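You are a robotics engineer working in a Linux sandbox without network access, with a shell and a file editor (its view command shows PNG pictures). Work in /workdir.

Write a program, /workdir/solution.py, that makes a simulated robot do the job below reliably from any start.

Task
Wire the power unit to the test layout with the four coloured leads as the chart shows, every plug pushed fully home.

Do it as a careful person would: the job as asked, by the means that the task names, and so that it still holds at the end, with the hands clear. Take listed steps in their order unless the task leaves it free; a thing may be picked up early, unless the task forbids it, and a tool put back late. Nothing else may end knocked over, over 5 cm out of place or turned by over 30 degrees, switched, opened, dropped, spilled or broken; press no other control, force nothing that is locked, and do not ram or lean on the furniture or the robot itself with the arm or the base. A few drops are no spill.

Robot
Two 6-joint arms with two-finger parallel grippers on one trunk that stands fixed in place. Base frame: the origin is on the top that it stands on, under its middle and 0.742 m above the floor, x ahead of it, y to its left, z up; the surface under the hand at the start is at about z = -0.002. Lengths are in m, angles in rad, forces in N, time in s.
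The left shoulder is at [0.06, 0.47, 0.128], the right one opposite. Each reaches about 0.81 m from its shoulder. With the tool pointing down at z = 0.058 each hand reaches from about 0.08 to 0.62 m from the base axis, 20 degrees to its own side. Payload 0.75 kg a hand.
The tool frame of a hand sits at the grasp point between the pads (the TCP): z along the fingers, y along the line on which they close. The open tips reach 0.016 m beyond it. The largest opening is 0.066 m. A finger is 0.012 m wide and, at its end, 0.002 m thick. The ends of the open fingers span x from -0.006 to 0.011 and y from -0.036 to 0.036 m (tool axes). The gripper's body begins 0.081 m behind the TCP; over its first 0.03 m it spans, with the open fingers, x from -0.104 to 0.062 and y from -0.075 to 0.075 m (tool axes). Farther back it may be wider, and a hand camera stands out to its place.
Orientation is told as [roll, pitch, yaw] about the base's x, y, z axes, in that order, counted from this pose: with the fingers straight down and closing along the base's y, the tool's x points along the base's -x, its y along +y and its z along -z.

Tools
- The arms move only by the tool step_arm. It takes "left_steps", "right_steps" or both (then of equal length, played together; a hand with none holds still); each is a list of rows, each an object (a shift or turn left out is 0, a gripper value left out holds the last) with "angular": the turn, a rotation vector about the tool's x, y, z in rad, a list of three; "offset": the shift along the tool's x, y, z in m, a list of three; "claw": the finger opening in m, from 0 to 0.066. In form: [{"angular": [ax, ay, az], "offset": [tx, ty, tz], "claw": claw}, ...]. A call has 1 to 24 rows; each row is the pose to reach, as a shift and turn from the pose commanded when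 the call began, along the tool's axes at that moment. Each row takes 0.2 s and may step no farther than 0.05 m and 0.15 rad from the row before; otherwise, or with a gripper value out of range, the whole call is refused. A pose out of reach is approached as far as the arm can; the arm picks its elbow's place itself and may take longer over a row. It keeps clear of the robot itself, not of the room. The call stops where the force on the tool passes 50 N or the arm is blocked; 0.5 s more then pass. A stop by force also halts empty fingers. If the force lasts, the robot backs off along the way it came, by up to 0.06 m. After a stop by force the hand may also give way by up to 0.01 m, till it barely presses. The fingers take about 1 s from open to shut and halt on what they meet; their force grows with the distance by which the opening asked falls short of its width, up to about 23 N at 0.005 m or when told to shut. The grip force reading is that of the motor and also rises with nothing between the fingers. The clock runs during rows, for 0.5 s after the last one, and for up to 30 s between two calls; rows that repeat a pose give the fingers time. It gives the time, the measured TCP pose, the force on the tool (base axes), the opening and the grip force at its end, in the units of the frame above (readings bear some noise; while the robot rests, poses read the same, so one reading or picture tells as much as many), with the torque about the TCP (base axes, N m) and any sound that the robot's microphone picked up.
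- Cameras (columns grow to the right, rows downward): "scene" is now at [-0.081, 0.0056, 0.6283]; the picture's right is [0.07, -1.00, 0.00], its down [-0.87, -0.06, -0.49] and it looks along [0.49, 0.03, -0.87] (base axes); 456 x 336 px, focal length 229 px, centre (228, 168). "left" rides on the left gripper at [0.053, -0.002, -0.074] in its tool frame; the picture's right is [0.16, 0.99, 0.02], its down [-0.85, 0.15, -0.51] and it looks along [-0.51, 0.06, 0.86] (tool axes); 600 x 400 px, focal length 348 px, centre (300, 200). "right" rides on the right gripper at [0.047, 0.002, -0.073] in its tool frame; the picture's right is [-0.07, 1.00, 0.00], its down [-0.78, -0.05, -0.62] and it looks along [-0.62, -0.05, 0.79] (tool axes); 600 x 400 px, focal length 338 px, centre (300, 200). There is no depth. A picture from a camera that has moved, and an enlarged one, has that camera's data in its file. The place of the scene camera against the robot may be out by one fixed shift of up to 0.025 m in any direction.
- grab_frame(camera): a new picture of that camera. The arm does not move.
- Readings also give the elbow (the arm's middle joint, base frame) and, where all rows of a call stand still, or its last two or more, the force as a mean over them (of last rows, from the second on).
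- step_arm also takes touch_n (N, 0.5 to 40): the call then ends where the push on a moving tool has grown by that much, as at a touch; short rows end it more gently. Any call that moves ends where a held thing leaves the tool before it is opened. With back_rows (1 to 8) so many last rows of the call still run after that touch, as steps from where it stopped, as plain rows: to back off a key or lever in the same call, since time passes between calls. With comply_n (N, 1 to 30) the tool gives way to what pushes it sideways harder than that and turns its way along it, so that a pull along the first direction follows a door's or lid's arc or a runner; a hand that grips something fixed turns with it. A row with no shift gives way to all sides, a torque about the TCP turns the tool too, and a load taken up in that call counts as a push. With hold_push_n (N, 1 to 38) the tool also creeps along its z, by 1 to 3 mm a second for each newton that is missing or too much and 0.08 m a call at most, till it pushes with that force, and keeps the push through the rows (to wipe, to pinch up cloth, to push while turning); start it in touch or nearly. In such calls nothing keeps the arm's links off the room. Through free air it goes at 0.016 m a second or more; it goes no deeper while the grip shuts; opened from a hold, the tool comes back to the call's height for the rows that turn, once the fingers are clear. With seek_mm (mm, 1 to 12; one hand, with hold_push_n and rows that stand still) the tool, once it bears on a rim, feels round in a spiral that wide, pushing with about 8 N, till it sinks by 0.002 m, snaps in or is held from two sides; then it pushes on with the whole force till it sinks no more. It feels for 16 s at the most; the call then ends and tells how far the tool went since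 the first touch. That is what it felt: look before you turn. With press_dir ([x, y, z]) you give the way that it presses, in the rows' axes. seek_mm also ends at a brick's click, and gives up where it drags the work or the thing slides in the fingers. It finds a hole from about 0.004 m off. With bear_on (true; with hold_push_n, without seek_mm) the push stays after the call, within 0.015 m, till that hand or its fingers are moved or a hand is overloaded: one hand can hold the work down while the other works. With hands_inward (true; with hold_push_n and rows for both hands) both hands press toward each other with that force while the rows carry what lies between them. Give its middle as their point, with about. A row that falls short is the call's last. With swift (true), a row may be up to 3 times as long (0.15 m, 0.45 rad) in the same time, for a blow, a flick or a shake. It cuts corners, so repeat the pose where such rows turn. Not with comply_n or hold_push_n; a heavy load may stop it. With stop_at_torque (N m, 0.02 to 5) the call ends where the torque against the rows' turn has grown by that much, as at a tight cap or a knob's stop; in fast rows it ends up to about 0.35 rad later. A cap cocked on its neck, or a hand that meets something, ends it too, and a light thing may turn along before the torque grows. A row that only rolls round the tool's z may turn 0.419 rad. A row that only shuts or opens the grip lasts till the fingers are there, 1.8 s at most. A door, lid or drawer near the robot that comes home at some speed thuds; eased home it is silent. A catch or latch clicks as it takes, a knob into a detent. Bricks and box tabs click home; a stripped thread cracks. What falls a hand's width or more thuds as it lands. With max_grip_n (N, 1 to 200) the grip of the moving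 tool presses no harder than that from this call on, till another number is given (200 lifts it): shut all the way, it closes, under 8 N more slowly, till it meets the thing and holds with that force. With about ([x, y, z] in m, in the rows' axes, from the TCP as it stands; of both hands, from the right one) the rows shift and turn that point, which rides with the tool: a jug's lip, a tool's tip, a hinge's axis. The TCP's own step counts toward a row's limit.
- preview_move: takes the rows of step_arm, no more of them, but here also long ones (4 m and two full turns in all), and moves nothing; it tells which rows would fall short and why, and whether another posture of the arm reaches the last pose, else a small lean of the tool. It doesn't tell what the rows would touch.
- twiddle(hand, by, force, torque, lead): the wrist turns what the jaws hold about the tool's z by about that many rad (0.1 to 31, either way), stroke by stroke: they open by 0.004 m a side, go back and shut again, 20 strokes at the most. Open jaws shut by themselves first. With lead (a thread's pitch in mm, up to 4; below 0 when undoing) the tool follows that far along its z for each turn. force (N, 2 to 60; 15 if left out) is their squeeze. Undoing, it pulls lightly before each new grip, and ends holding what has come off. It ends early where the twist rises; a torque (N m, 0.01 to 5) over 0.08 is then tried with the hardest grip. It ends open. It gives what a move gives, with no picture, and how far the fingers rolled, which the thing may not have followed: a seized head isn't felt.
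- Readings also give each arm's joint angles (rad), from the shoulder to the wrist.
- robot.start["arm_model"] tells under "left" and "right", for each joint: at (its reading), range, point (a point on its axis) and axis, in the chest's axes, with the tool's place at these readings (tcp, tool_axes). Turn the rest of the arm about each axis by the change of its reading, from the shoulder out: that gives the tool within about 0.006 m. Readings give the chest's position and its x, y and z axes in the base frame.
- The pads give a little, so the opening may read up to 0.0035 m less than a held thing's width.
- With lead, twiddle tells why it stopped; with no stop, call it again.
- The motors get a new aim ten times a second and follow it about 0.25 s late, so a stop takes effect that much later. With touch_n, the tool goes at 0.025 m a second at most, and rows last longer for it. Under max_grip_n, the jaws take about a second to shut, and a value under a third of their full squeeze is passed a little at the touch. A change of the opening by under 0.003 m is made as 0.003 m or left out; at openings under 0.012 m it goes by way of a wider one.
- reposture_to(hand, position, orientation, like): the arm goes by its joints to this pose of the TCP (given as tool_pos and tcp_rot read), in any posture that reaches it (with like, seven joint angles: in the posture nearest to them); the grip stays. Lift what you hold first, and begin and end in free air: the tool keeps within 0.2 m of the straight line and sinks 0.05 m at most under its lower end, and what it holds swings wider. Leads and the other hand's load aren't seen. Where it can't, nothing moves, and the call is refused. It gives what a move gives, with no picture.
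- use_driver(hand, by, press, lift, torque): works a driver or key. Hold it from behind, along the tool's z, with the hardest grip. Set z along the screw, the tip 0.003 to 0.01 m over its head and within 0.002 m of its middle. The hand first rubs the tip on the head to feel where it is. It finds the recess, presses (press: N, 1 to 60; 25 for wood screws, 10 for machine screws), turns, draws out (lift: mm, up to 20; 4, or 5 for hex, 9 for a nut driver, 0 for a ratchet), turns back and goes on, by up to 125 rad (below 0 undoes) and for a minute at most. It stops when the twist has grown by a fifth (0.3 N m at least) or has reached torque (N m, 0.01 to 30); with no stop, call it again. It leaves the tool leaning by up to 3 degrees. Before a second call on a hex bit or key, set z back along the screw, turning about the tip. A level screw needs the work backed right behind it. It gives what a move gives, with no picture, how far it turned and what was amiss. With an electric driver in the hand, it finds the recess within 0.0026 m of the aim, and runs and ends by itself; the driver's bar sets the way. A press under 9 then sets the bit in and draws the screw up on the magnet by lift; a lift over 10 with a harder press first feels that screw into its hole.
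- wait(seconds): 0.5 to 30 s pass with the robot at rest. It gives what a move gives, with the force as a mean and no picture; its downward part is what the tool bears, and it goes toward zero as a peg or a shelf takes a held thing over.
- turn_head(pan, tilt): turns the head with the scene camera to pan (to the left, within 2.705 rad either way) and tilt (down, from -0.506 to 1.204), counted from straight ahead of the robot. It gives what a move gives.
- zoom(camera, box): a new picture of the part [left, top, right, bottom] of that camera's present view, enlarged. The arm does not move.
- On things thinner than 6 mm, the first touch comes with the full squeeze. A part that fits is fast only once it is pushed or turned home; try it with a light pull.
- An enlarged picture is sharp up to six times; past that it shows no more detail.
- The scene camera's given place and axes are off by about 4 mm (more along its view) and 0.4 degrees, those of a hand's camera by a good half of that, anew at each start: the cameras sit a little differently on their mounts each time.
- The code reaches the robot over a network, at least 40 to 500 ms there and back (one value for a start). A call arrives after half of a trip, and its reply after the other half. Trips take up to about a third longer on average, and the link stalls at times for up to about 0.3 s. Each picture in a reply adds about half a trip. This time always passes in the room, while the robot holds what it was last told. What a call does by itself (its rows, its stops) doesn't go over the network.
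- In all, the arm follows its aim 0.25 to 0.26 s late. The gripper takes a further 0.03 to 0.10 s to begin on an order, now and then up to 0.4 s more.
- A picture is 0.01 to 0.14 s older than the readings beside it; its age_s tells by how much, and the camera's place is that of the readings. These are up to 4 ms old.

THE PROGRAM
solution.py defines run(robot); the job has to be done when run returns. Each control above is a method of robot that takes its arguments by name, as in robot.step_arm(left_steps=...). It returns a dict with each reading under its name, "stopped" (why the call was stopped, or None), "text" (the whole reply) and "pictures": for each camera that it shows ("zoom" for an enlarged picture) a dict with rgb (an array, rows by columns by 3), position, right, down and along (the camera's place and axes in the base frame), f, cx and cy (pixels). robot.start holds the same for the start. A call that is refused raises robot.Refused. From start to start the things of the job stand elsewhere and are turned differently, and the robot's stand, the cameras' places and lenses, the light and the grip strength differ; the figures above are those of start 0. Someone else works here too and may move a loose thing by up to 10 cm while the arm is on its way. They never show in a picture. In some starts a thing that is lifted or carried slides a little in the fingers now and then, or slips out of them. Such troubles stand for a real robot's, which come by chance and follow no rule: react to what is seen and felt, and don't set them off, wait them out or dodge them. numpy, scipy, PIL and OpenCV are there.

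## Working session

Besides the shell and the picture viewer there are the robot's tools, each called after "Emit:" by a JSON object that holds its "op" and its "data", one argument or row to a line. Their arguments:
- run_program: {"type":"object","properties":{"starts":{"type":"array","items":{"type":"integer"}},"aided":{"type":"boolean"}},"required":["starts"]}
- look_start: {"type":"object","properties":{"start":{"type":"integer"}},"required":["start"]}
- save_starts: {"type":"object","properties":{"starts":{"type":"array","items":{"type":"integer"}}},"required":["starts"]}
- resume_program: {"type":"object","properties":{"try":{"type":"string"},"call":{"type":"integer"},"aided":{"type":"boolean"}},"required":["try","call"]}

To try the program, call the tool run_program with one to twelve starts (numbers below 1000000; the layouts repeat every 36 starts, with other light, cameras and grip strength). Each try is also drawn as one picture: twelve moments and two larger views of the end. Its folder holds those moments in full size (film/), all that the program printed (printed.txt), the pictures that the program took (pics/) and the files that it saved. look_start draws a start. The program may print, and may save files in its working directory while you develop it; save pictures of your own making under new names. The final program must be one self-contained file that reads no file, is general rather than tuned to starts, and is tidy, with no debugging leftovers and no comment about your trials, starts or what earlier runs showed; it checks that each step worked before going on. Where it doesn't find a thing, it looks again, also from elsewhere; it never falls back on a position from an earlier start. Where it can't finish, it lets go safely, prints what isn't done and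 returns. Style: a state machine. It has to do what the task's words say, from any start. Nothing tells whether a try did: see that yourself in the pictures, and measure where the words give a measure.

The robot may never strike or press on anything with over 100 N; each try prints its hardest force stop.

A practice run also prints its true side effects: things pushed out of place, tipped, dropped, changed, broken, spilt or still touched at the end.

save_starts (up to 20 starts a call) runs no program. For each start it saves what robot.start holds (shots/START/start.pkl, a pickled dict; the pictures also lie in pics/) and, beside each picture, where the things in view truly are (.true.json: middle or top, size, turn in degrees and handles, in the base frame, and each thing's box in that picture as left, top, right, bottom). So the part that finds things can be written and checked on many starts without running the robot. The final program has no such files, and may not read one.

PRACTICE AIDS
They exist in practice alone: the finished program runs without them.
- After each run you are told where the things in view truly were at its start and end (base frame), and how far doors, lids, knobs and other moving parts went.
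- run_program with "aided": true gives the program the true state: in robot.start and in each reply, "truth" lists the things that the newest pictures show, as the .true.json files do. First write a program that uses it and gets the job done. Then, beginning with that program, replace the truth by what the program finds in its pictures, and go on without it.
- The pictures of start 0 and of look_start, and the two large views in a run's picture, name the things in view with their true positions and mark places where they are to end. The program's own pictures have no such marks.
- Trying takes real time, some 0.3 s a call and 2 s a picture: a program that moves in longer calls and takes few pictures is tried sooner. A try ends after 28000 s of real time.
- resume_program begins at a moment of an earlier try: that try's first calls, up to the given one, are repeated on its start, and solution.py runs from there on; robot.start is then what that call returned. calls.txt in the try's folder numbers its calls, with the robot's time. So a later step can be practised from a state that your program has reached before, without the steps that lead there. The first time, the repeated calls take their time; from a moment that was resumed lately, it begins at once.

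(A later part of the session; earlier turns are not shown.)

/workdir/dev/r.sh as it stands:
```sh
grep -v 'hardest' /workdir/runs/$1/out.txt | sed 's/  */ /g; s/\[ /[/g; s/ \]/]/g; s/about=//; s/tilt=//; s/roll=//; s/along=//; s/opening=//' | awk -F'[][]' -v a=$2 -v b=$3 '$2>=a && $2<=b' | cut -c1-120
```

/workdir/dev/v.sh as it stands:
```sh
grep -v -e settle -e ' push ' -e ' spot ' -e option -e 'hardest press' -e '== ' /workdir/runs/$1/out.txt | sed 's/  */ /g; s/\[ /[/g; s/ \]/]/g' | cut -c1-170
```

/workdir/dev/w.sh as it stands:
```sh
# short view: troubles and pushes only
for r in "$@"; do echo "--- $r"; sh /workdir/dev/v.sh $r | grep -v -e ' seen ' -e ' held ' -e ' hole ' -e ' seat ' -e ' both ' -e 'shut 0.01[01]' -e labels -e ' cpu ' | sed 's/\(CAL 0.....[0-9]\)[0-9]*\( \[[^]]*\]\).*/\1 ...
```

Emit:
{"op": "run_program", "data": {
  "starts": [37,38,40,48,53,54,59,60,63,66,68,69]
}}

```text
start 37: the program ran to its end; ended at 2234 s after 1167 calls; force stops 0; side effects: none; picture: runs/020_start37/film.png
truly, at the start (base frame, m): red lead middle [0.287, -0.013, -0.007]; red plug middle [0.248, 0.285, -0.003], turned 0.0 degrees; red plug middle [0.329, -0.31, -0.003], turned -155.0 degrees; blue lead middle [0.101, -0.028, -0.007]; blue plug middle [0.021, 0.261, -0.003], turned -25.0 degrees; blue plug middle [0.182, -0.317, -0.003], turned 68.0 degrees; green lead middle [0.163, 0.012, -0.007]; green plug middle [0.091, 0.303, -0.003], turned -31.0 degrees; green plug middle [0.236, -0.279, -0.003], turned -109.0 degrees; yellow lead middle [0.149, 0.116, -0.005]; yellow plug middle [0.194, 0.395, -0.003], turned -22.0 degrees; yellow plug middle [0.098, -0.153, -0.003], turned 60.0 degrees; test layout chart middle [0.554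, 0.096, 0.12], turned -86.0 degrees; grey model paint pot middle [0.574, -0.223, 0.015], turned 35.0 degrees; blue model paint pot middle [0.595, -0.287, 0.015], turned 23.0 degrees
truly, at the end (base frame, m): red lead middle [0.229, 0.115, -0.001]; red plug middle [0.293, 0.365, 0.023], turned -141.0 degrees; red plug middle [0.329, -0.108, 0.023], turned -4.0 degrees; blue lead middle [0.232, 0.151, 0.001]; blue plug middle [0.297, 0.313, 0.023], turned -130.0 degrees; blue plug middle [0.319, 0.024, 0.023], turned -13.0 degrees; green lead middle [0.284, 0.069, 0.011]; green plug middle [0.299, 0.261, 0.022], turned -131.0 degrees; green plug middle [0.334, -0.173, 0.023], turned -38.0 degrees; yellow lead middle [0.176, 0.044, 0.0]; yellow plug middle [0.15, 0.238, -0.003], turned -36.0 degrees; yellow plug middle [0.324, -0.042, 0.023], turned 19.0 degrees; grey model paint pot middle [0.574, -0.223, 0.015], turned 35.0 degrees; blue model paint pot middle [0.595, -0.287, 0.015], turned 23.0 degrees; brown model paint pot middle [0.611, -0.405, 0.015], turned -74.0 degrees; test layout chart middle [0.554, 0.096, 0.12], turned -86.0 degrees

start 38: the program ran to its end; ended at 823 s after 542 calls; force stops 0; side effects: none; picture: runs/020_start38/film.png
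truly, at the start (base frame, m): red lead middle [0.384, -0.048, -0.003]; red plug middle [0.38, 0.252, 0.001], turned -11.0 degrees; red plug middle [0.39, -0.347, 0.001], turned -157.0 degrees; blue lead middle [0.143, -0.092, -0.003]; blue plug middle [0.143, 0.179, 0.001], turned 42.0 degrees; blue plug middle [0.181, -0.354, 0.001], turned 120.0 degrees; green lead middle [0.334, 0.027, -0.003]; green plug middle [0.363, 0.301, 0.001], turned 115.0 degrees; green plug middle [0.313, -0.261, 0.001], turned 139.0 degrees; yellow lead middle [0.267, 0.02, -0.003]; yellow plug middle [0.251, 0.319, 0.001], turned 9.0 degrees; yellow plug middle [0.283, -0.279, 0.001], turned -161.0 degrees; test layout chart middle [0.647, 0.069, 0.131], turned -89.0 degrees; grey model paint pot middle [0.659, -0.207, 0.019], turned 34.0 degrees
truly, at the end (base frame, m): red lead middle [0.318, 0.111, 0.009]; red plug middle [0.405, -0.118, 0.028], turned -86.0 degrees; blue lead middle [0.264, 0.133, 0.007]; blue plug middle [0.397, 0.303, 0.028], turned -6.0 degrees; blue plug middle [0.402, 0.013, 0.028], turned -158.0 degrees; green lead middle [0.304, 0.031, 0.005]; yellow lead middle [0.257, 0.063, 0.006]; yellow plug middle [0.404, -0.053, 0.028], turned -43.0 degrees; blue model paint pot middle [0.671, -0.309, 0.019], turned 49.0 degrees; grey model paint pot middle [0.659, -0.207, 0.019], turned 34.0 degrees; brown model paint pot middle [0.689, -0.396, 0.019], turned -84.0 degrees; yellow model paint pot middle [0.704, -0.352, 0.019], turned -34.0 degrees

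start 40: the program ran to its end; ended at 907 s after 579 calls; force stops 0; side effects: none; picture: runs/020_start40/film.png
truly, at the start (base frame, m): red lead middle [0.327, -0.044, -0.002]; red plug middle [0.298, 0.245, 0.001], turned 33.0 degrees; red plug middle [0.36, -0.323, 0.001], turned -22.0 degrees; blue lead middle [0.178, -0.092, -0.003]; blue plug middle [0.17, 0.187, 0.001], turned 91.0 degrees; blue plug middle [0.194, -0.377, 0.001], turned 84.0 degrees; green lead middle [0.339, 0.03, -0.003]; green plug middle [0.295, 0.304, 0.001], turned 55.0 degrees; green plug middle [0.375, -0.238, 0.001], turned 81.0 degrees; yellow lead middle [0.148, 0.018, -0.003]; yellow plug middle [0.067, 0.255, 0.001], turned 90.0 degrees; yellow plug middle [0.259, -0.238, 0.001], turned 118.0 degrees; test layout chart middle [0.612, 0.125, 0.131], turned -83.0 degrees; grey model paint pot middle [0.671, -0.201, 0.018], turned 65.0 degrees
truly, at the end (base frame, m): red lead middle [0.312, 0.144, 0.017]; red plug middle [0.343, 0.383, 0.027], turned 96.0 degrees; red plug middle [0.396, -0.086, 0.027], turned -45.0 degrees; blue lead middle [0.258, 0.125, 0.008]; blue plug middle [0.349, 0.332, 0.027], turned -99.0 degrees; blue plug middle [0.382, 0.042, 0.027], turned -89.0 degrees; green lead middle [0.29, 0.061, 0.005]; green plug middle [0.354, 0.281, 0.028], turned -4.0 degrees; green plug middle [0.404, -0.15, 0.027], turned 6.0 degrees; yellow lead middle [0.263, 0.115, 0.008]; yellow plug middle [0.36, 0.23, 0.027], turned 133.0 degrees; test layout chart middle [0.612, 0.125, 0.131], turned -83.0 degrees; brown model paint pot middle [0.673, -0.333, 0.018], turned -22.0 degrees; grey model paint pot middle [0.671, -0.201, 0.018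], turned 65.0 degrees

start 48: the program ran to its end; ended at 950 s after 533 calls; force stops 0; side effects: none; picture: runs/020_start48/film.png
truly, at the start (base frame, m): red lead middle [0.182, 0.0, -0.006]; red plug middle [0.143, 0.297, -0.002], turned -20.0 degrees; red plug middle [0.223, -0.297, -0.002], turned -129.0 degrees; blue lead middle [0.245, 0.194, -0.005]; blue plug middle [0.303, -0.099, -0.002], turned 124.0 degrees; green lead middle [0.247, 0.132, -0.004]; green plug middle [0.251, 0.405, -0.002], turned 43.0 degrees; green plug middle [0.304, -0.155, -0.002], turned 105.0 degrees; yellow lead middle [0.126, 0.039, -0.006]; yellow plug middle [0.071, 0.32, -0.002], turned 102.0 degrees; yellow plug middle [0.124, -0.232, -0.002], turned 134.0 degrees; test layout chart middle [0.581, 0.111, 0.128], turned -89.0 degrees; grey model paint pot middle [0.595, -0.199, 0.016], turned 51.0 degrees
truly, at the end (base frame, m): red lead middle [0.249, 0.149, 0.006]; red plug middle [0.347, -0.078, 0.024], turned -64.0 degrees; blue lead middle [0.23, 0.2, 0.005]; blue plug middle [0.34, 0.343, 0.024], turned -89.0 degrees; blue plug middle [0.345, 0.05, 0.024], turned -65.0 degrees; green lead middle [0.252, 0.086, 0.003]; green plug middle [0.348, -0.142, 0.024], turned -69.0 degrees; yellow lead middle [0.245, 0.077, 0.006]; yellow model paint pot middle [0.584, -0.318, 0.016], turned -59.0 degrees; grey model paint pot middle [0.595, -0.199, 0.016], turned 51.0 degrees; test layout chart middle [0.581, 0.111, 0.128], turned -89.0 degrees; blue model paint pot middle [0.636, -0.285, 0.016], turned 17.0 degrees; brown model paint pot middle [0.654, -0.419, 0.016], turned -104.0 degrees

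start 53: the program ran to its end; ended at 1471 s after 896 calls; force stops 0; side effects: none; picture: runs/020_start53/film.png
truly, at the start (base frame, m): red lead middle [0.3, 0.031, -0.006]; red plug middle [0.286, 0.321, -0.002], turned 59.0 degrees; red plug middle [0.251, -0.251, -0.002], turned 78.0 degrees; green lead middle [0.344, 0.173, -0.006]; green plug middle [0.339, 0.474, -0.002], turned 62.0 degrees; green plug middle [0.35, -0.127, -0.002], turned 138.0 degrees; yellow lead middle [0.235, 0.19, -0.006]; yellow plug middle [0.251, -0.11, -0.002], turned -174.0 degrees; test layout chart middle [0.615, 0.125, 0.126], turned -79.0 degrees
truly, at the end (base frame, m): red lead middle [0.291, 0.167, 0.002]; red plug middle [0.397, -0.053, 0.025], turned -69.0 degrees; blue lead middle [0.254, 0.184, 0.009]; blue plug middle [0.381, 0.082, 0.025], turned 94.0 degrees; green lead middle [0.332, 0.108, 0.001]; green plug middle [0.405, -0.12, 0.025], turned 63.0 degrees; yellow lead middle [0.254, 0.107, 0.004]; yellow plug middle [0.36, 0.26, 0.025], turned 97.0 degrees; yellow plug middle [0.389, 0.014, 0.025], turned -24.0 degrees; test layout chart middle [0.615, 0.125, 0.126], turned -79.0 degrees; yellow model paint pot middle [0.697, -0.26, 0.016], turned 15.0 degrees; grey model paint pot middle [0.668, -0.175, 0.016], turned 65.0 degrees; brown model paint pot middle [0.712, -0.351, 0.016], turned -50.0 degrees

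start 54: the program ran to its end; ended at 1062 s after 719 calls; force stops 1, the hardest at 50 N; side effects: none; picture: runs/020_start54/film.png
truly, at the start (base frame, m): red lead middle [0.182, 0.012, -0.001]; red plug middle [0.119, 0.294, 0.002], turned 166.0 degrees; red plug middle [0.309, -0.257, 0.002], turned 13.0 degrees; blue lead middle [0.198, 0.084, -0.001]; blue plug middle [0.17, 0.32, 0.002], turned 154.0 degrees; blue plug middle [0.181, -0.179, 0.002], turned 45.0 degrees; green lead middle [0.303, 0.229, -0.002]; green plug middle [0.283, 0.493, 0.002], turned 49.0 degrees; green plug middle [0.331, -0.048, 0.002], turned -122.0 degrees; yellow lead middle [0.23, 0.244, -0.002]; yellow plug middle [0.222, 0.537, 0.002], turned 57.0 degrees; yellow plug middle [0.175, -0.047, 0.002], turned 79.0 degrees; test layout chart middle [0.601, 0.136, 0.119], turned -91.0 degrees; grey model paint pot middle [0.632, -0.166, 0.019], turned 98.0 degrees
truly, at the end (base frame, m): red lead middle [0.286, 0.188, 0.01]; red plug middle [0.365, 0.43, 0.029], turned 89.0 degrees; red plug middle [0.358, -0.046, 0.029], turned -29.0 degrees; blue lead middle [0.238, 0.191, 0.006]; blue plug middle [0.364, 0.376, 0.029], turned -161.0 degrees; blue plug middle [0.36, 0.088, 0.029], turned 63.0 degrees; green lead middle [0.256, 0.096, 0.005]; green plug middle [0.363, 0.323, 0.029], turned -112.0 degrees; green plug middle [0.357, -0.114, 0.029], turned -37.0 degrees; yellow lead middle [0.258, 0.117, 0.012]; yellow plug middle [0.362, 0.269, 0.029], turned -91.0 degrees; yellow plug middle [0.358, 0.021, 0.029], turned -130.0 degrees; yellow model paint pot middle [0.623, -0.308, 0.019], turned -82.0 degrees; test layout chart middle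 [0.601, 0.136, 0.119], turned -91.0 degrees; brown model paint pot middle [0.646, -0.381, 0.019], turned -96.0 degrees; blue model paint pot middle [0.649, -0.253, 0.019], turned 3.0 degrees

start 59: the program ran to its end; ended at 972 s after 532 calls; force stops 0; side effects: none; picture: runs/020_start59/film.png
truly, at the start (base frame, m): red lead middle [0.365, -0.062, 0.0]; red plug middle [0.386, 0.237, 0.003], turned -83.0 degrees; red plug middle [0.35, -0.361, 0.003], turned -32.0 degrees; blue lead middle [0.113, -0.031, 0.001]; green lead middle [0.335, 0.024, 0.001]; green plug middle [0.293, 0.31, 0.003], turned 100.0 degrees; green plug middle [0.394, -0.256, 0.004], turned 133.0 degrees; yellow lead middle [0.189, 0.038, -0.001]; test layout chart middle [0.629, 0.064, 0.123], turned -91.0 degrees
truly, at the end (base frame, m): red lead middle [0.311, 0.104, 0.007]; red plug middle [0.4, -0.127, 0.029], turned -76.0 degrees; blue lead middle [0.3, 0.142, 0.007]; blue plug middle [0.393, 0.293, 0.029], turned -57.0 degrees; blue plug middle [0.398, 0.001, 0.029], turned -84.0 degrees; green lead middle [0.33, 0.028, 0.006]; green plug middle [0.401, -0.191, 0.029], turned -43.0 degrees; yellow lead middle [0.302, 0.094, 0.014]; brown model paint pot middle [0.669, -0.413, 0.022], turned -105.0 degrees; blue model paint pot middle [0.687, -0.307, 0.022], turned 29.0 degrees; grey model paint pot middle [0.669, -0.211, 0.022], turned 57.0 degrees; yellow model paint pot middle [0.697, -0.362, 0.022], turned -34.0 degrees; test layout chart middle [0.629, 0.064, 0.123], turned -91.0 degrees

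start 60: the program ran to its end; ended at 946 s after 607 calls; force stops 0; side effects: none; picture: runs/020_start60/film.png
truly, at the start (base frame, m): red lead middle [0.305, 0.01, 0.003]; red plug middle [0.344, 0.295, 0.006], turned -126.0 degrees; red plug middle [0.284, -0.27, 0.006], turned 64.0 degrees; blue lead middle [0.102, 0.128, 0.002]; blue plug middle [0.22, 0.36, 0.006], turned 13.0 degrees; blue plug middle [0.052, -0.139, 0.006], turned 104.0 degrees; green lead middle [0.283, 0.167, 0.002]; green plug middle [0.371, 0.414, 0.006], turned 101.0 degrees; green plug middle [0.243, -0.095, 0.006], turned 23.0 degrees; yellow lead middle [0.19, 0.142, 0.002]; yellow plug middle [0.309, 0.396, 0.006], turned 16.0 degrees; yellow plug middle [0.174, -0.147, 0.006], turned 130.0 degrees; brown model paint pot middle [0.574, -0.394, 0.022], turned -122.0 degrees; test layout chart middle [0.603, 0.102, 0.127], turned -96.0 degrees; yellow model paint pot middle [0.581, -0.347, 0.022], turned -90.0 degrees
truly, at the end (base frame, m): red lead middle [0.343, 0.201, 0.022]; red plug middle [0.395, 0.412, 0.032], turned -127.0 degrees; red plug middle [0.347, -0.058, 0.032], turned 72.0 degrees; blue lead middle [0.262, 0.176, 0.014]; blue plug middle [0.39, 0.361, 0.032], turned 84.0 degrees; blue plug middle [0.36, 0.071, 0.033], turned 132.0 degrees; green lead middle [0.265, 0.11, 0.008]; green plug middle [0.384, 0.309, 0.032], turned -166.0 degrees; green plug middle [0.34, -0.123, 0.033], turned 100.0 degrees; yellow lead middle [0.235, 0.152, 0.011]; yellow plug middle [0.379, 0.258, 0.032], turned 121.0 degrees; yellow plug middle [0.353, 0.006, 0.032], turned -23.0 degrees; yellow model paint pot middle [0.581, -0.347, 0.022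], turned -90.0 degrees; brown model paint pot middle [0.574, -0.394, 0.022], turned -122.0 degrees; grey model paint pot middle [0.575, -0.243, 0.022], turned 43.0 degrees; blue model paint pot middle [0.627, -0.305, 0.022], turned -30.0 degrees

start 63: the program ran to its end; ended at 1487 s after 798 calls; force stops 0; side effects: none; picture: runs/020_start63/film.png
truly, at the start (base frame, m): red lead middle [0.194, 0.063, -0.001]; blue lead middle [0.089, 0.029, -0.001]; green lead middle [0.251, 0.214, -0.001]; green plug middle [0.27, -0.085, 0.003], turned -174.0 degrees; yellow lead middle [0.262, 0.26, 0.0]; yellow plug middle [0.32, -0.02, 0.003], turned -157.0 degrees; test layout chart middle [0.559, 0.186, 0.133], turned -89.0 degrees
truly, at the end (base frame, m): red lead middle [0.264, 0.197, 0.016]; red plug middle [0.322, -0.047, 0.029], turned -43.0 degrees; blue lead middle [0.171, 0.224, 0.007]; blue plug middle [0.318, 0.082, 0.029], turned 52.0 degrees; green lead middle [0.211, 0.096, 0.006]; green plug middle [0.324, -0.111, 0.029], turned -78.0 degrees; yellow lead middle [0.184, 0.158, 0.013]; yellow plug middle [0.311, 0.272, 0.029], turned -88.0 degrees; yellow plug middle [0.32, 0.017, 0.029], turned 93.0 degrees; test layout chart middle [0.559, 0.186, 0.133], turned -89.0 degrees; yellow model paint pot middle [0.581, -0.243, 0.022], turned 19.0 degrees; brown model paint pot middle [0.621, -0.356, 0.022], turned -130.0 degrees; grey model paint pot middle [0.57, -0.141, 0.022], turned 85.0 degrees; blue model paint pot middle [0.614, -0.198, 0.022], turned -6.0 degrees

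start 66: the program ran to its end; ended at 819 s after 551 calls; force stops 0; side effects: none; picture: runs/020_start66/film.png
truly, at the start (base frame, m): red lead middle [0.217, -0.05, 0.001]; red plug middle [0.188, 0.249, 0.004], turned 41.0 degrees; red plug middle [0.242, -0.349, 0.004], turned 139.0 degrees; blue lead middle [0.212, 0.026, 0.001]; blue plug middle [0.281, 0.299, 0.004], turned 135.0 degrees; blue plug middle [0.159, -0.234, 0.004], turned 33.0 degrees; green lead middle [0.343, 0.137, 0.0]; green plug middle [0.327, 0.437, 0.004], turned 5.0 degrees; green plug middle [0.36, -0.163, 0.004], turned 180.0 degrees; yellow lead middle [0.18, 0.062, 0.002]; yellow plug middle [0.131, 0.358, 0.004], turned 51.0 degrees; yellow plug middle [0.247, -0.23, 0.004], turned 109.0 degrees; test layout chart middle [0.621, 0.045, 0.134], turned -94.0 degrees; grey model paint pot middle [0.664, -0.232, 0.024], turned 47.0 degrees
truly, at the end (base frame, m): red lead middle [0.291, 0.111, 0.011]; red plug middle [0.386, 0.35, 0.031], turned -98.0 degrees; red plug middle [0.373, -0.125, 0.031], turned -1.0 degrees; blue lead middle [0.251, 0.123, 0.011]; blue plug middle [0.384, 0.297, 0.031], turned -111.0 degrees; blue plug middle [0.377, 0.009, 0.032], turned -110.0 degrees; green lead middle [0.275, 0.035, 0.008]; green plug middle [0.383, 0.244, 0.031], turned -91.0 degrees; green plug middle [0.371, -0.192, 0.031], turned -6.0 degrees; yellow lead middle [0.233, 0.087, 0.011]; yellow plug middle [0.382, 0.19, 0.032], turned -56.0 degrees; yellow model paint pot middle [0.633, -0.386, 0.024], turned -9.0 degrees; blue model paint pot middle [0.658, -0.314, 0.024], turned 27.0 degrees; grey model paint pot middle [0.664, -0.232, 0.024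], turned 47.0 degrees; brown model paint pot middle [0.66, -0.479, 0.024], turned -37.0 degrees

start 68: the program ran to its end; ended at 822 s after 547 calls; force stops 0; side effects: none; picture: runs/020_start68/film.png
truly, at the start (base frame, m): red lead middle [0.096, -0.027, -0.006]; red plug middle [0.129, 0.268, -0.003], turned 63.0 degrees; red plug middle [0.111, -0.302, -0.003], turned 91.0 degrees; blue lead middle [0.075, -0.104, -0.007]; blue plug middle [0.101, 0.191, -0.003], turned -65.0 degrees; blue plug middle [0.139, -0.352, -0.003], turned 102.0 degrees; green lead middle [0.267, -0.031, -0.007]; green plug middle [0.279, 0.269, -0.003], turned 61.0 degrees; green plug middle [0.256, -0.332, -0.003], turned 172.0 degrees; yellow lead middle [0.233, 0.117, -0.007]; yellow plug middle [0.271, 0.373, -0.003], turned 37.0 degrees; yellow plug middle [0.207, -0.139, -0.003], turned 53.0 degrees; test layout chart middle [0.551, -0.03, 0.125], turned -96.0 degrees; grey model paint pot middle [0.539, -0.292, 0.015], turned 41.0 degrees; blue model paint pot middle [0.589, -0.372, 0.015], turned -39.0 degrees; yellow model paint pot middle [0.53, -0.43, 0.015], turned -16.0 degrees
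truly, at the end (base frame, m): red lead middle [0.238, 0.073, 0.006]; red plug middle [0.355, 0.301, 0.024], turned -165.0 degrees; red plug middle [0.304, -0.173, 0.024], turned -1.0 degrees; blue lead middle [0.193, 0.097, 0.005]; blue plug middle [0.349, 0.247, 0.025], turned 19.0 degrees; blue plug middle [0.318, -0.039, 0.024], turned -96.0 degrees; green lead middle [0.231, -0.022, 0.001]; green plug middle [0.343, 0.193, 0.024], turned -32.0 degrees; green plug middle [0.296, -0.241, 0.024], turned -79.0 degrees; yellow lead middle [0.191, 0.066, 0.0]; yellow plug middle [0.338, 0.14, 0.024], turned -93.0 degrees; yellow plug middle [0.311, -0.106, 0.024], turned 29.0 degrees; grey model paint pot middle [0.539, -0.292, 0.015], turned 41.0 degrees; yellow model paint pot middle [0.53, -0.43, 0.015], turned -16.0 degrees; blue model paint pot middle [0.589, -0.372, 0.015], turned -39.0 degrees; brown model paint pot middle [0.556, -0.516, 0.015], turned -81.0 degrees

start 69: the program ran to its end; ended at 962 s after 562 calls; force stops 0; side effects: none; picture: runs/020_start69/film.png
truly, at the start (base frame, m): red lead middle [0.139, 0.022, -0.003]; red plug middle [0.133, 0.305, 0.0], turned 52.0 degrees; red plug middle [0.227, -0.258, 0.0], turned -2.0 degrees; blue lead middle [0.184, 0.143, -0.003]; blue plug middle [0.221, 0.441, 0.0], turned -34.0 degrees; blue plug middle [0.136, -0.153, 0.0], turned 20.0 degrees; green lead middle [0.271, 0.102, -0.003]; green plug middle [0.294, 0.377, 0.0], turned 157.0 degrees; green plug middle [0.284, -0.151, 0.0], turned -33.0 degrees; yellow lead middle [0.256, 0.026, -0.003]; yellow plug middle [0.32, 0.279, 0.0], turned 90.0 degrees; yellow plug middle [0.305, -0.242, 0.0], turned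 -3.0 degrees; test layout chart middle [0.604, 0.139, 0.123], turned -89.0 degrees
truly, at the end (base frame, m): red lead middle [0.283, 0.172, 0.009]; red plug middle [0.367, 0.41, 0.026], turned -150.0 degrees; red plug middle [0.378, -0.062, 0.026], turned -18.0 degrees; blue lead middle [0.232, 0.199, 0.004]; blue plug middle [0.368, 0.359, 0.027], turned -173.0 degrees; blue plug middle [0.374, 0.067, 0.027], turned -112.0 degrees; green lead middle [0.272, 0.088, 0.005]; green plug middle [0.369, 0.307, 0.027], turned -107.0 degrees; green plug middle [0.38, -0.127, 0.027], turned -85.0 degrees; yellow lead middle [0.239, 0.086, 0.004]; yellow plug middle [0.37, 0.256, 0.027], turned -105.0 degrees; yellow plug middle [0.377, 0.003, 0.026], turned -22.0 degrees; yellow model paint pot middle [0.614, -0.315, 0.018], turned -56.0 degrees; test layout chart middle [0.604, 0.139, 0.123], turned -89.0 degrees; blue model paint pot middle [0.652, -0.265, 0.018], turned -28.0 degrees; brown model paint pot middle [0.668, -0.355, 0.018], turned -57.0 degrees
```

```bash
cd /workdir; sh dev/w.sh $(cd runs; ls -d 020*) | grep -v -e serve -e ' shut ' | cut -c1-150
```

```text
--- 020_start37
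[62] CAL 0.00056 [34, 39, 12]
[106] lay at [0.335 -0.37 -0.006] -0.967153874250912
[347] lay at [0.245 0.245 -0.0044] 1.4748913595118127
[401] PUSHED 0 False [-8.4 -0.5 1.4] 0.0
[423] PUSHED 1 True [-1.8 0.1 1.6] 0.0
[482] PUSHED 0 False [-2.4 -0.5 1.1] -0.8
[509] PUSHED 1 True [-2.2 -0.1 2.5] -0.8
[577] drag [0.1929 0.3332 0.0057] [0.1614 0.1734 0.0329]
[607] drag [0.1568 0.1963 0.0061] [0.1338 0.1435 0.0333]
[636] drag [0.1314 0.1545 0.0061] [0.1759 0.2506 0.0334]
[666] drag [0.1725 0.2425 0.0061] [0.1474 0.1871 0.0333]
[697] drag [0.1466 0.2065 0.0061] [0.1169 0.1612 0.0334]
[727] drag [0.0971 0.2183 0.0061] [0.157 0.1689 0.0333]
[756] drag [0.1531 0.1705 0.0061] [0.1073 0.2147 0.0334]
[787] drag [0.0908 0.2391 0.0061] [0.1553 0.1636 0.0333]
[817] drag [0.1533 0.1775 0.0061] [0.1135 0.1334 0.0334]
[847] drag [0.0837 0.2122 0.0061] [0.1656 0.1758 0.0333]
[877] drag [0.1619 0.1761 0.0061] [0.1276 0.13 0.0335]
[907] drag [0.1295 0.1378 0.0061] [0.177 0.237 0.0335]
[939] drag [0.1784 0.231 0.0061] [0.1497 0.1733 0.0332]
[969] drag [0.151 0.1741 0.0061] [0.1137 0.1335 0.0335]
[999] drag [0.0906 0.1759 0.0061] [0.1853 0.149 0.0333]
[1028] drag [0.1774 0.1603 0.0061] [0.119 0.1687 0.0334]
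[1058] drag [0.0965 0.2018 0.0061] [0.1855 0.1777 0.0334]
[1089] drag [0.1747 0.1879 0.0061] [0.1246 0.1706 0.0333]
[1119] drag [0.1257 0.1738 0.0061] [0.1586 0.1056 0.0335]
[1149] drag [0.1469 0.117 0.0061] [0.1347 0.2042 0.0334]
[1167] Not done: the yellow lead is not plugged into the power unit.
ok: [-0.7 [0.5 [0.1 [-0.4 [-0.5
--- 020_start38
[60] CAL 0.00032 [44, 39, 12]
[317] lay at [0.335 0.17 0.0016] 1.3381640337172631
[542] All four leads are wired as the chart shows.
ok: [-1.8 [0.5 [-0.6 [0.6 [0.5 [-0.7 [0.1 [1.7
--- 020_start40
[75] CAL 0.00042 [31, 54, 13]
[453] PUSHED 0 False [-9.6 2.1 -2.7] -0.4
[472] PUSHED 1 True [-0.5 0.4 0.5] -0.4
[492] drag [0.3197 0.1914 0.0105] [0.2814 0.1207 0.038]
[579] All four leads are wired as the chart shows.
ok: [-1.7 [-0.6 [-0. [0.5 [-0.7 [-0.4 [-1.1
--- 020_start48
[59] CAL 0.00029 [45, 38, 8]
[446] drag [0.2185 0.4443 0.0082] [0.1691 0.1796 0.0355]
[533] All four leads are wired as the chart shows.
ok: [1.5 [-0.3 [-2. [-0.8 [1.5 [-1.4 [-0.3 [0.9
--- 020_start53
[60] CAL 0.00041 [38, 35, 11]
[254] lay at [0.17 0.005 -0.0048] -1
[283] approach: the green plug is no longer where it was
[303] approach: the green plug is no longer where it was
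[325] approach: the green plug is no longer where it was
[343] drag [0.3248 0.3727 0.0038] [0.2215 0.2238 0.0313]
[443] lay at [0.215 0.23 -0.0048] 1.1044348357085172
[480] lay at [0.215 0.215 -0.0048] 0.7577517585137974
[508] approach: the yellow plug is no longer where it was
[642] drag [0.1621 0.2002 0.0055] [0.2451 0.0986 0.0326]
[729] drag [0.2635 0.1089 0.0055] [0.2338 0.0539 0.0324]
[768] approach: the yellow plug is no longer where it was
[787] drag [0.2315 0.0688 0.0055] [0.2046 0.1529 0.0323]
[818] drag [0.2398 0.1497 0.0055] [0.1234 0.1829 0.0322]
[827] drag_clear: the fingers did not close on the yellow cord
[896] All four leads are wired as the chart shows.
ok: [0.5 [-0.3 [0.5 [-0.6 [0.9 [0.5 [-0.2 [0.1
--- 020_start54
[58] CAL 0.00042 [42, 38, 9]
[201] lay at [0.29 0.05 0.002] -0.4883188663059721
[219] drag [0.1912 0.0182 0.0126] [0.1335 -0.1638 0.04]
[314] approach: the blue plug is no longer where it was
[337] approach: the blue plug is no longer where it was
[388] !! stopped in row 4 (left hand): the force on the tool passed its limit at 50 N (the readings are from after the stop); the 
[388] push_home: the left arm stopped in row 4 (left hand): the force on the tool passed its limit at 50 N (the readings are from 
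[518] drag [0.2915 0.0062 0.0123] [0.2754 0.1298 0.0398]
[529] !! stopped in row 2 (left hand): the force on the tool changed by as much as was asked; the commanded pose now lies on the r
[529] drag_clear: the left arm stopped in row 2 (left hand): the force on the tool changed by as much as was asked; the commanded 
[560] lay at [0.29 0.065 0.0016] 0.5173766133354045
[630] drag [0.1691 0.3381 0.0094] [0.1622 0.1311 0.0368]
[719] All four leads are wired as the chart shows.
ok: [-1. [-0.2 [-0.4 [-1.2 [-0.2 [0.3 [-0.5
--- 020_start59
[60] CAL 0.00035 [50, 43, 12]
[300] lay at [0.335 0.23 0.0038] 1.2636579142956725
[532] All four leads are wired as the chart shows.
ok: [-0.6 [-0.7 [0.4 [-0.8 [0.6 [1.4 [-0.9 [0.8
--- 020_start60
[59] CAL 0.00026 [45, 39, 8]
[235] drag [0.2864 0.0992 0.0168] [0.2965 -0.3793 0.0446]
[247] !! stopped in row 6 (right hand): the force on the tool changed by as much as was asked; the commanded pose now lies on the 
[247] drag_clear: the right arm stopped in row 6 (right hand): the force on the tool changed by as much as was asked; the commande
[326] lay at [0.275 0.275 0.0071] 1.7508441177245198
[480] PUSHED 0 False [-2.3 0.1 -8.2] -0.4
[483] line_up: no free way for the left arm
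[607] All four leads are wired as the chart shows.
ok: [-1.1 [2.4 [-0.3 [-1.2 [0. [-1.1 [0.8 [1.8
--- 020_start63
[67] CAL 0.00041 [43, 36, 8]
[96] drag [0.3111 0.0195 0.009] [0.145 -0.1247 0.0362]
[201] lay at [0.26 -0.115 0.0009] 0.0
[348] PUSHED 0 False [-7.7 -3.3 -8.6] 0.3
[370] PUSHED 1 True [1.4 -0.2 -0.4] 0.3
[458] !! stopped in row 3 (left hand): the force on the tool changed by as much as was asked; the commanded pose now lies on the r
[458] pick_up: the left arm stopped in row 3 (left hand): the force on the tool changed by as much as was asked; the commanded pos
[493] !! stopped in row 3 (left hand): the force on the tool changed by as much as was asked; the commanded pose now lies on the r
[493] pick_up: the left arm stopped in row 3 (left hand): the force on the tool changed by as much as was asked; the commanded pos
[531] line_up: no free way for the left arm
[548] drag [0.2486 0.3625 0.0123] [0.2352 0.2258 0.0395]
[635] drag [0.1339 0.269 0.0126] [0.2675 0.1361 0.039]
[676] lay at [0.155 0.2 0.0016] 0.8216058228527392
[798] All four leads are wired as the chart shows.
ok: [-1. [0.4 [1.3 [-0.1 [0.2 [-0.1 [-0.9
--- 020_start66
[60] CAL 0.00019 [45, 41, 11]
[105] lay at [0.305 -0.175 0.0043] -1.0190983362044512
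[469] drag [0.1389 0.3246 0.0141] [0.1781 0.1738 0.0415]
[551] All four leads are wired as the chart shows.
ok: [0.1 [-0.1 [0. [0.1 [0.9 [1.3 [-1.2 [-0.3
--- 020_start68
[61] CAL 0.00024 [39, 34, 7]
[106] lay at [0.23 -0.25 -0.0039] -1.1179118999879416
[266] drag [0.0879 -0.3262 0.0048] [0.1737 -0.1407 0.0321]
[547] All four leads are wired as the chart shows.
ok: [-0.6 [-0.7 [0.5 [0. [1. [-0.5 [0.3 [0.7
--- 020_start69
[60] CAL 0.00042 [50, 40, 12]
[271] !! stopped in row 3 (right hand): the arm was blocked; the commanded pose is now the measured one
[271] push_home: the right arm stopped in row 3 (right hand): the arm was blocked; the commanded pose is now the measured one
[448] drag [0.1079 0.3171 0.01] [0.2178 0.1577 0.0368]
[482] drag [0.202 0.1846 0.0104] [0.3249 0.1493 0.0367]
[562] All four leads are wired as the chart shows.
ok: [0.3 [0.5 [-0.9 [0.7 [0.2 [0.5 [-0.9
```

```bash
cd /workdir/dev && sh r.sh 020_start37 560 790 | grep -e spot -e option -e shut | head -24;  sh r.sh 020_start54 372 402; sh r.sh 020_start69 258 278
```

```text
[568] spot yellow [0.202 0.375 -0.006] yellow [202.3 374.4 -4.3] ypr [79.3 -0.3 0.9] w 12.70 m 1.00
[577] option yellow None
[586] shut 0.0024 [-2.8 -0.5 7.8]
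[596] spot yellow [0.069 0.079 -0.006] None
[597] spot yellow [0.186 0.21 -0.006] yellow [187.9 209.6 -4.5] ypr [23.8 -0.4 -1.2] w 12.60 m 1.00
[600] spot yellow [0.192 0.025 -0.006] None
[607] option yellow None
[618] shut 0.0015 [-0.62 4.15 13.9]
[628] spot yellow [0.162 0.161 -0.006] yellow [163.9 160.9 -4.6] ypr [11. -1. 0.3] w 12.58 m 0.94
[636] option yellow None
[647] shut 0.0018 [-1.52 4.34 12.93]
[657] spot yellow [0.204 0.257 -0.006] yellow [205.2 256.6 -4.5] ypr [23.9 -2.2 -3.4] w 12.62 m 0.99
[666] option yellow None
[677] shut 0.0018 [-1.17 4.37 15.]
[687] spot yellow [0.174 0.221 -0.006] yellow [176.2 221.3 -4.6] ypr [26.5 -0.4 -1.4] w 12.59 m 1.00
[690] spot yellow [0.222 0.01 -0.006] None
[697] option yellow None
[708] shut 0.0015 [-1.8 3.83 13.76]
[718] spot yellow [0.116 0.245 -0.006] yellow [117.7 245.9 -4.6] ypr [51.8 -0.4 -2.6] w 12.59 m 1.00
[727] option yellow None
[736] shut 0.0015 [0.09 0.71 1.72]
[746] spot yellow [0.185 0.181 -0.006] yellow [186.5 181.3 -4.6] ypr [16.2 -0.7 -0.3] w 12.56 m 1.00
[749] spot yellow [0.125 0.041 -0.006] yellow [154.5 36.5 -2.4] ypr [-12.8 -0.1 29.2] w 12.53 m 0.18
[756] option yellow None
[374] settle [0.6 0.9 -0.4] [0. -1. 1.] 0.4
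[375] held green [1.1 -0.3 -0.5] ypr [0.8 21.7 1.2] w 12.88 m 0.81 0.0115
[375] hole 0.95 [-0. -0.1 -0.4]
[375] == enter left ('green', 'power unit')
[376] settle [1.9 -0.2 1.6] [-2. 1. -0.] 0.3
[377] settle [-0.3 -0.6 -0.2] [-2. 1. -0.] 0.3
[378] settle [-0.2 0.1 -0.6] [-3. 1. 2.] 0.3
[379] settle [-0.4 -0. -0.6] [-7. 1. 4.] 0.5
[379] == push_home left ('green', 'power unit')
[380] push (4, 0.001) [1.9 0. 0.5] [-6. 2. 3.] 
[381] push (6, 0.001) [1.9 0. 0.6] [-8. 1. 2.] 
[382] push (8, 0.001) [1.9 0. 0.6] [-10. 1. 2.] 
[383] push (10, 0.001) [2.1 0.1 0.6] [-10. 1. -0.] 
[384] push (12, 0.001) [2.4 0.2 0.9] [-11. -0. -3.] 
[385] push (12, 0.004) [3.1 0.2 0.5] [-15. 2. -0.] 
[386] push (12, 0.007) [5.3 0.2 0.7] [-18. 2. 2.] 
[387] push (12, 0.01) [8. 0.2 0.5] [-26. 5. 11.] snap
[388] !! stopped in row 4 (left hand): the force on the tool passed its limit at 50 N (the readings are from after the s
[388] push_home: the left arm stopped in row 4 (left hand): the force on the tool passed its limit at 50 N (the readings
[388] == let_go left ('green', 'power unit')
[391] settle [2.8 3.3 -3.6] [-0. -0. -1.] 1.4
[391] == begin_round left ('green', 'power unit')
[391] == check_socket left ('green', 'power unit')
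[395] seat green [-0.2 0. 0.1] 0.99
[395] == begin_round left ('green', 'power unit')
[395] == scan_bench left ('green', 'power unit')
[398] spot red [0.116 0.3 0.001] red [116.5 300.1 2.] ypr [97.4 0.4 -0.3] w 12.93 m 1.00
[399] spot blue [0.161 0.244 0.001] blue [162.3 244.7 2.] ypr [76.1 1.6 -1.5] w 12.91 m 1.00
[400] spot yellow [0.218 0.361 0.001] yellow [218.9 360.6 2.2] ypr [80.1 0. -0.6] w 13.01 m 1.00
[401] spot yellow [0.282 -0.078 0.001] None
[258] push (4, 0.001) [1.1 -1.6 3.2] [-6. -3. -3.] 
[259] push (6, 0.001) [1.3 -0.4 2.2] [-6. 2. -0.] 
[260] push (8, 0.001) [2.8 0.1 1.3] [-6. 2. -6.] 
[261] push (10, 0.001) [4.1 0.3 0.8] [-8. 4. -4.] 
[262] push (12, 0.001) [5.8 0.4 0.7] [-9. 5. 5.] 
[263] push (12, 0.004) [5.8 0.3 0.6] [-13. 2. -2.] 
[264] push (12, 0.007) [5.8 0.4 0.7] [-16. -5. -1.] 
[265] push (12, 0.01) [5.9 0.5 0.6] [-18. -8. 0.] 
[266] push (12, 0.013) [6. 0.6 0.5] [-20. -10. 2.] 
[267] push (12, 0.016) [8.4 0.7 0.2] [-23. -12. 2.] 
[268] push (12, 0.019) [8.7 0.7 -0.] [-25. -15. 3.] 
[269] push (12, 0.022) [8.4 0.1 -0.5] [-27. -17. 5.] 
[270] push (12, 0.025) [8.7 -0.4 -0.6] [-28. -17. 4.] snap
[271] !! stopped in row 3 (right hand): the arm was blocked; the commanded pose is now the measured one
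[271] push_home: the right arm stopped in row 3 (right hand): the arm was blocked; the commanded pose is now the measure
[271] == let_go right ('blue', 'test layout')
[274] settle [5.5 11.5 -2.9] [3. 6. 0.] 1.2
[274] == begin_round right ('blue', 'test layout')
[274] == check_socket right ('blue', 'test layout')
[278] seat blue [-0. 0. 0.] 1.0
[278] == begin_round right ('blue', 'test layout')
[278] == scan_bench right ('blue', 'test layout')
```

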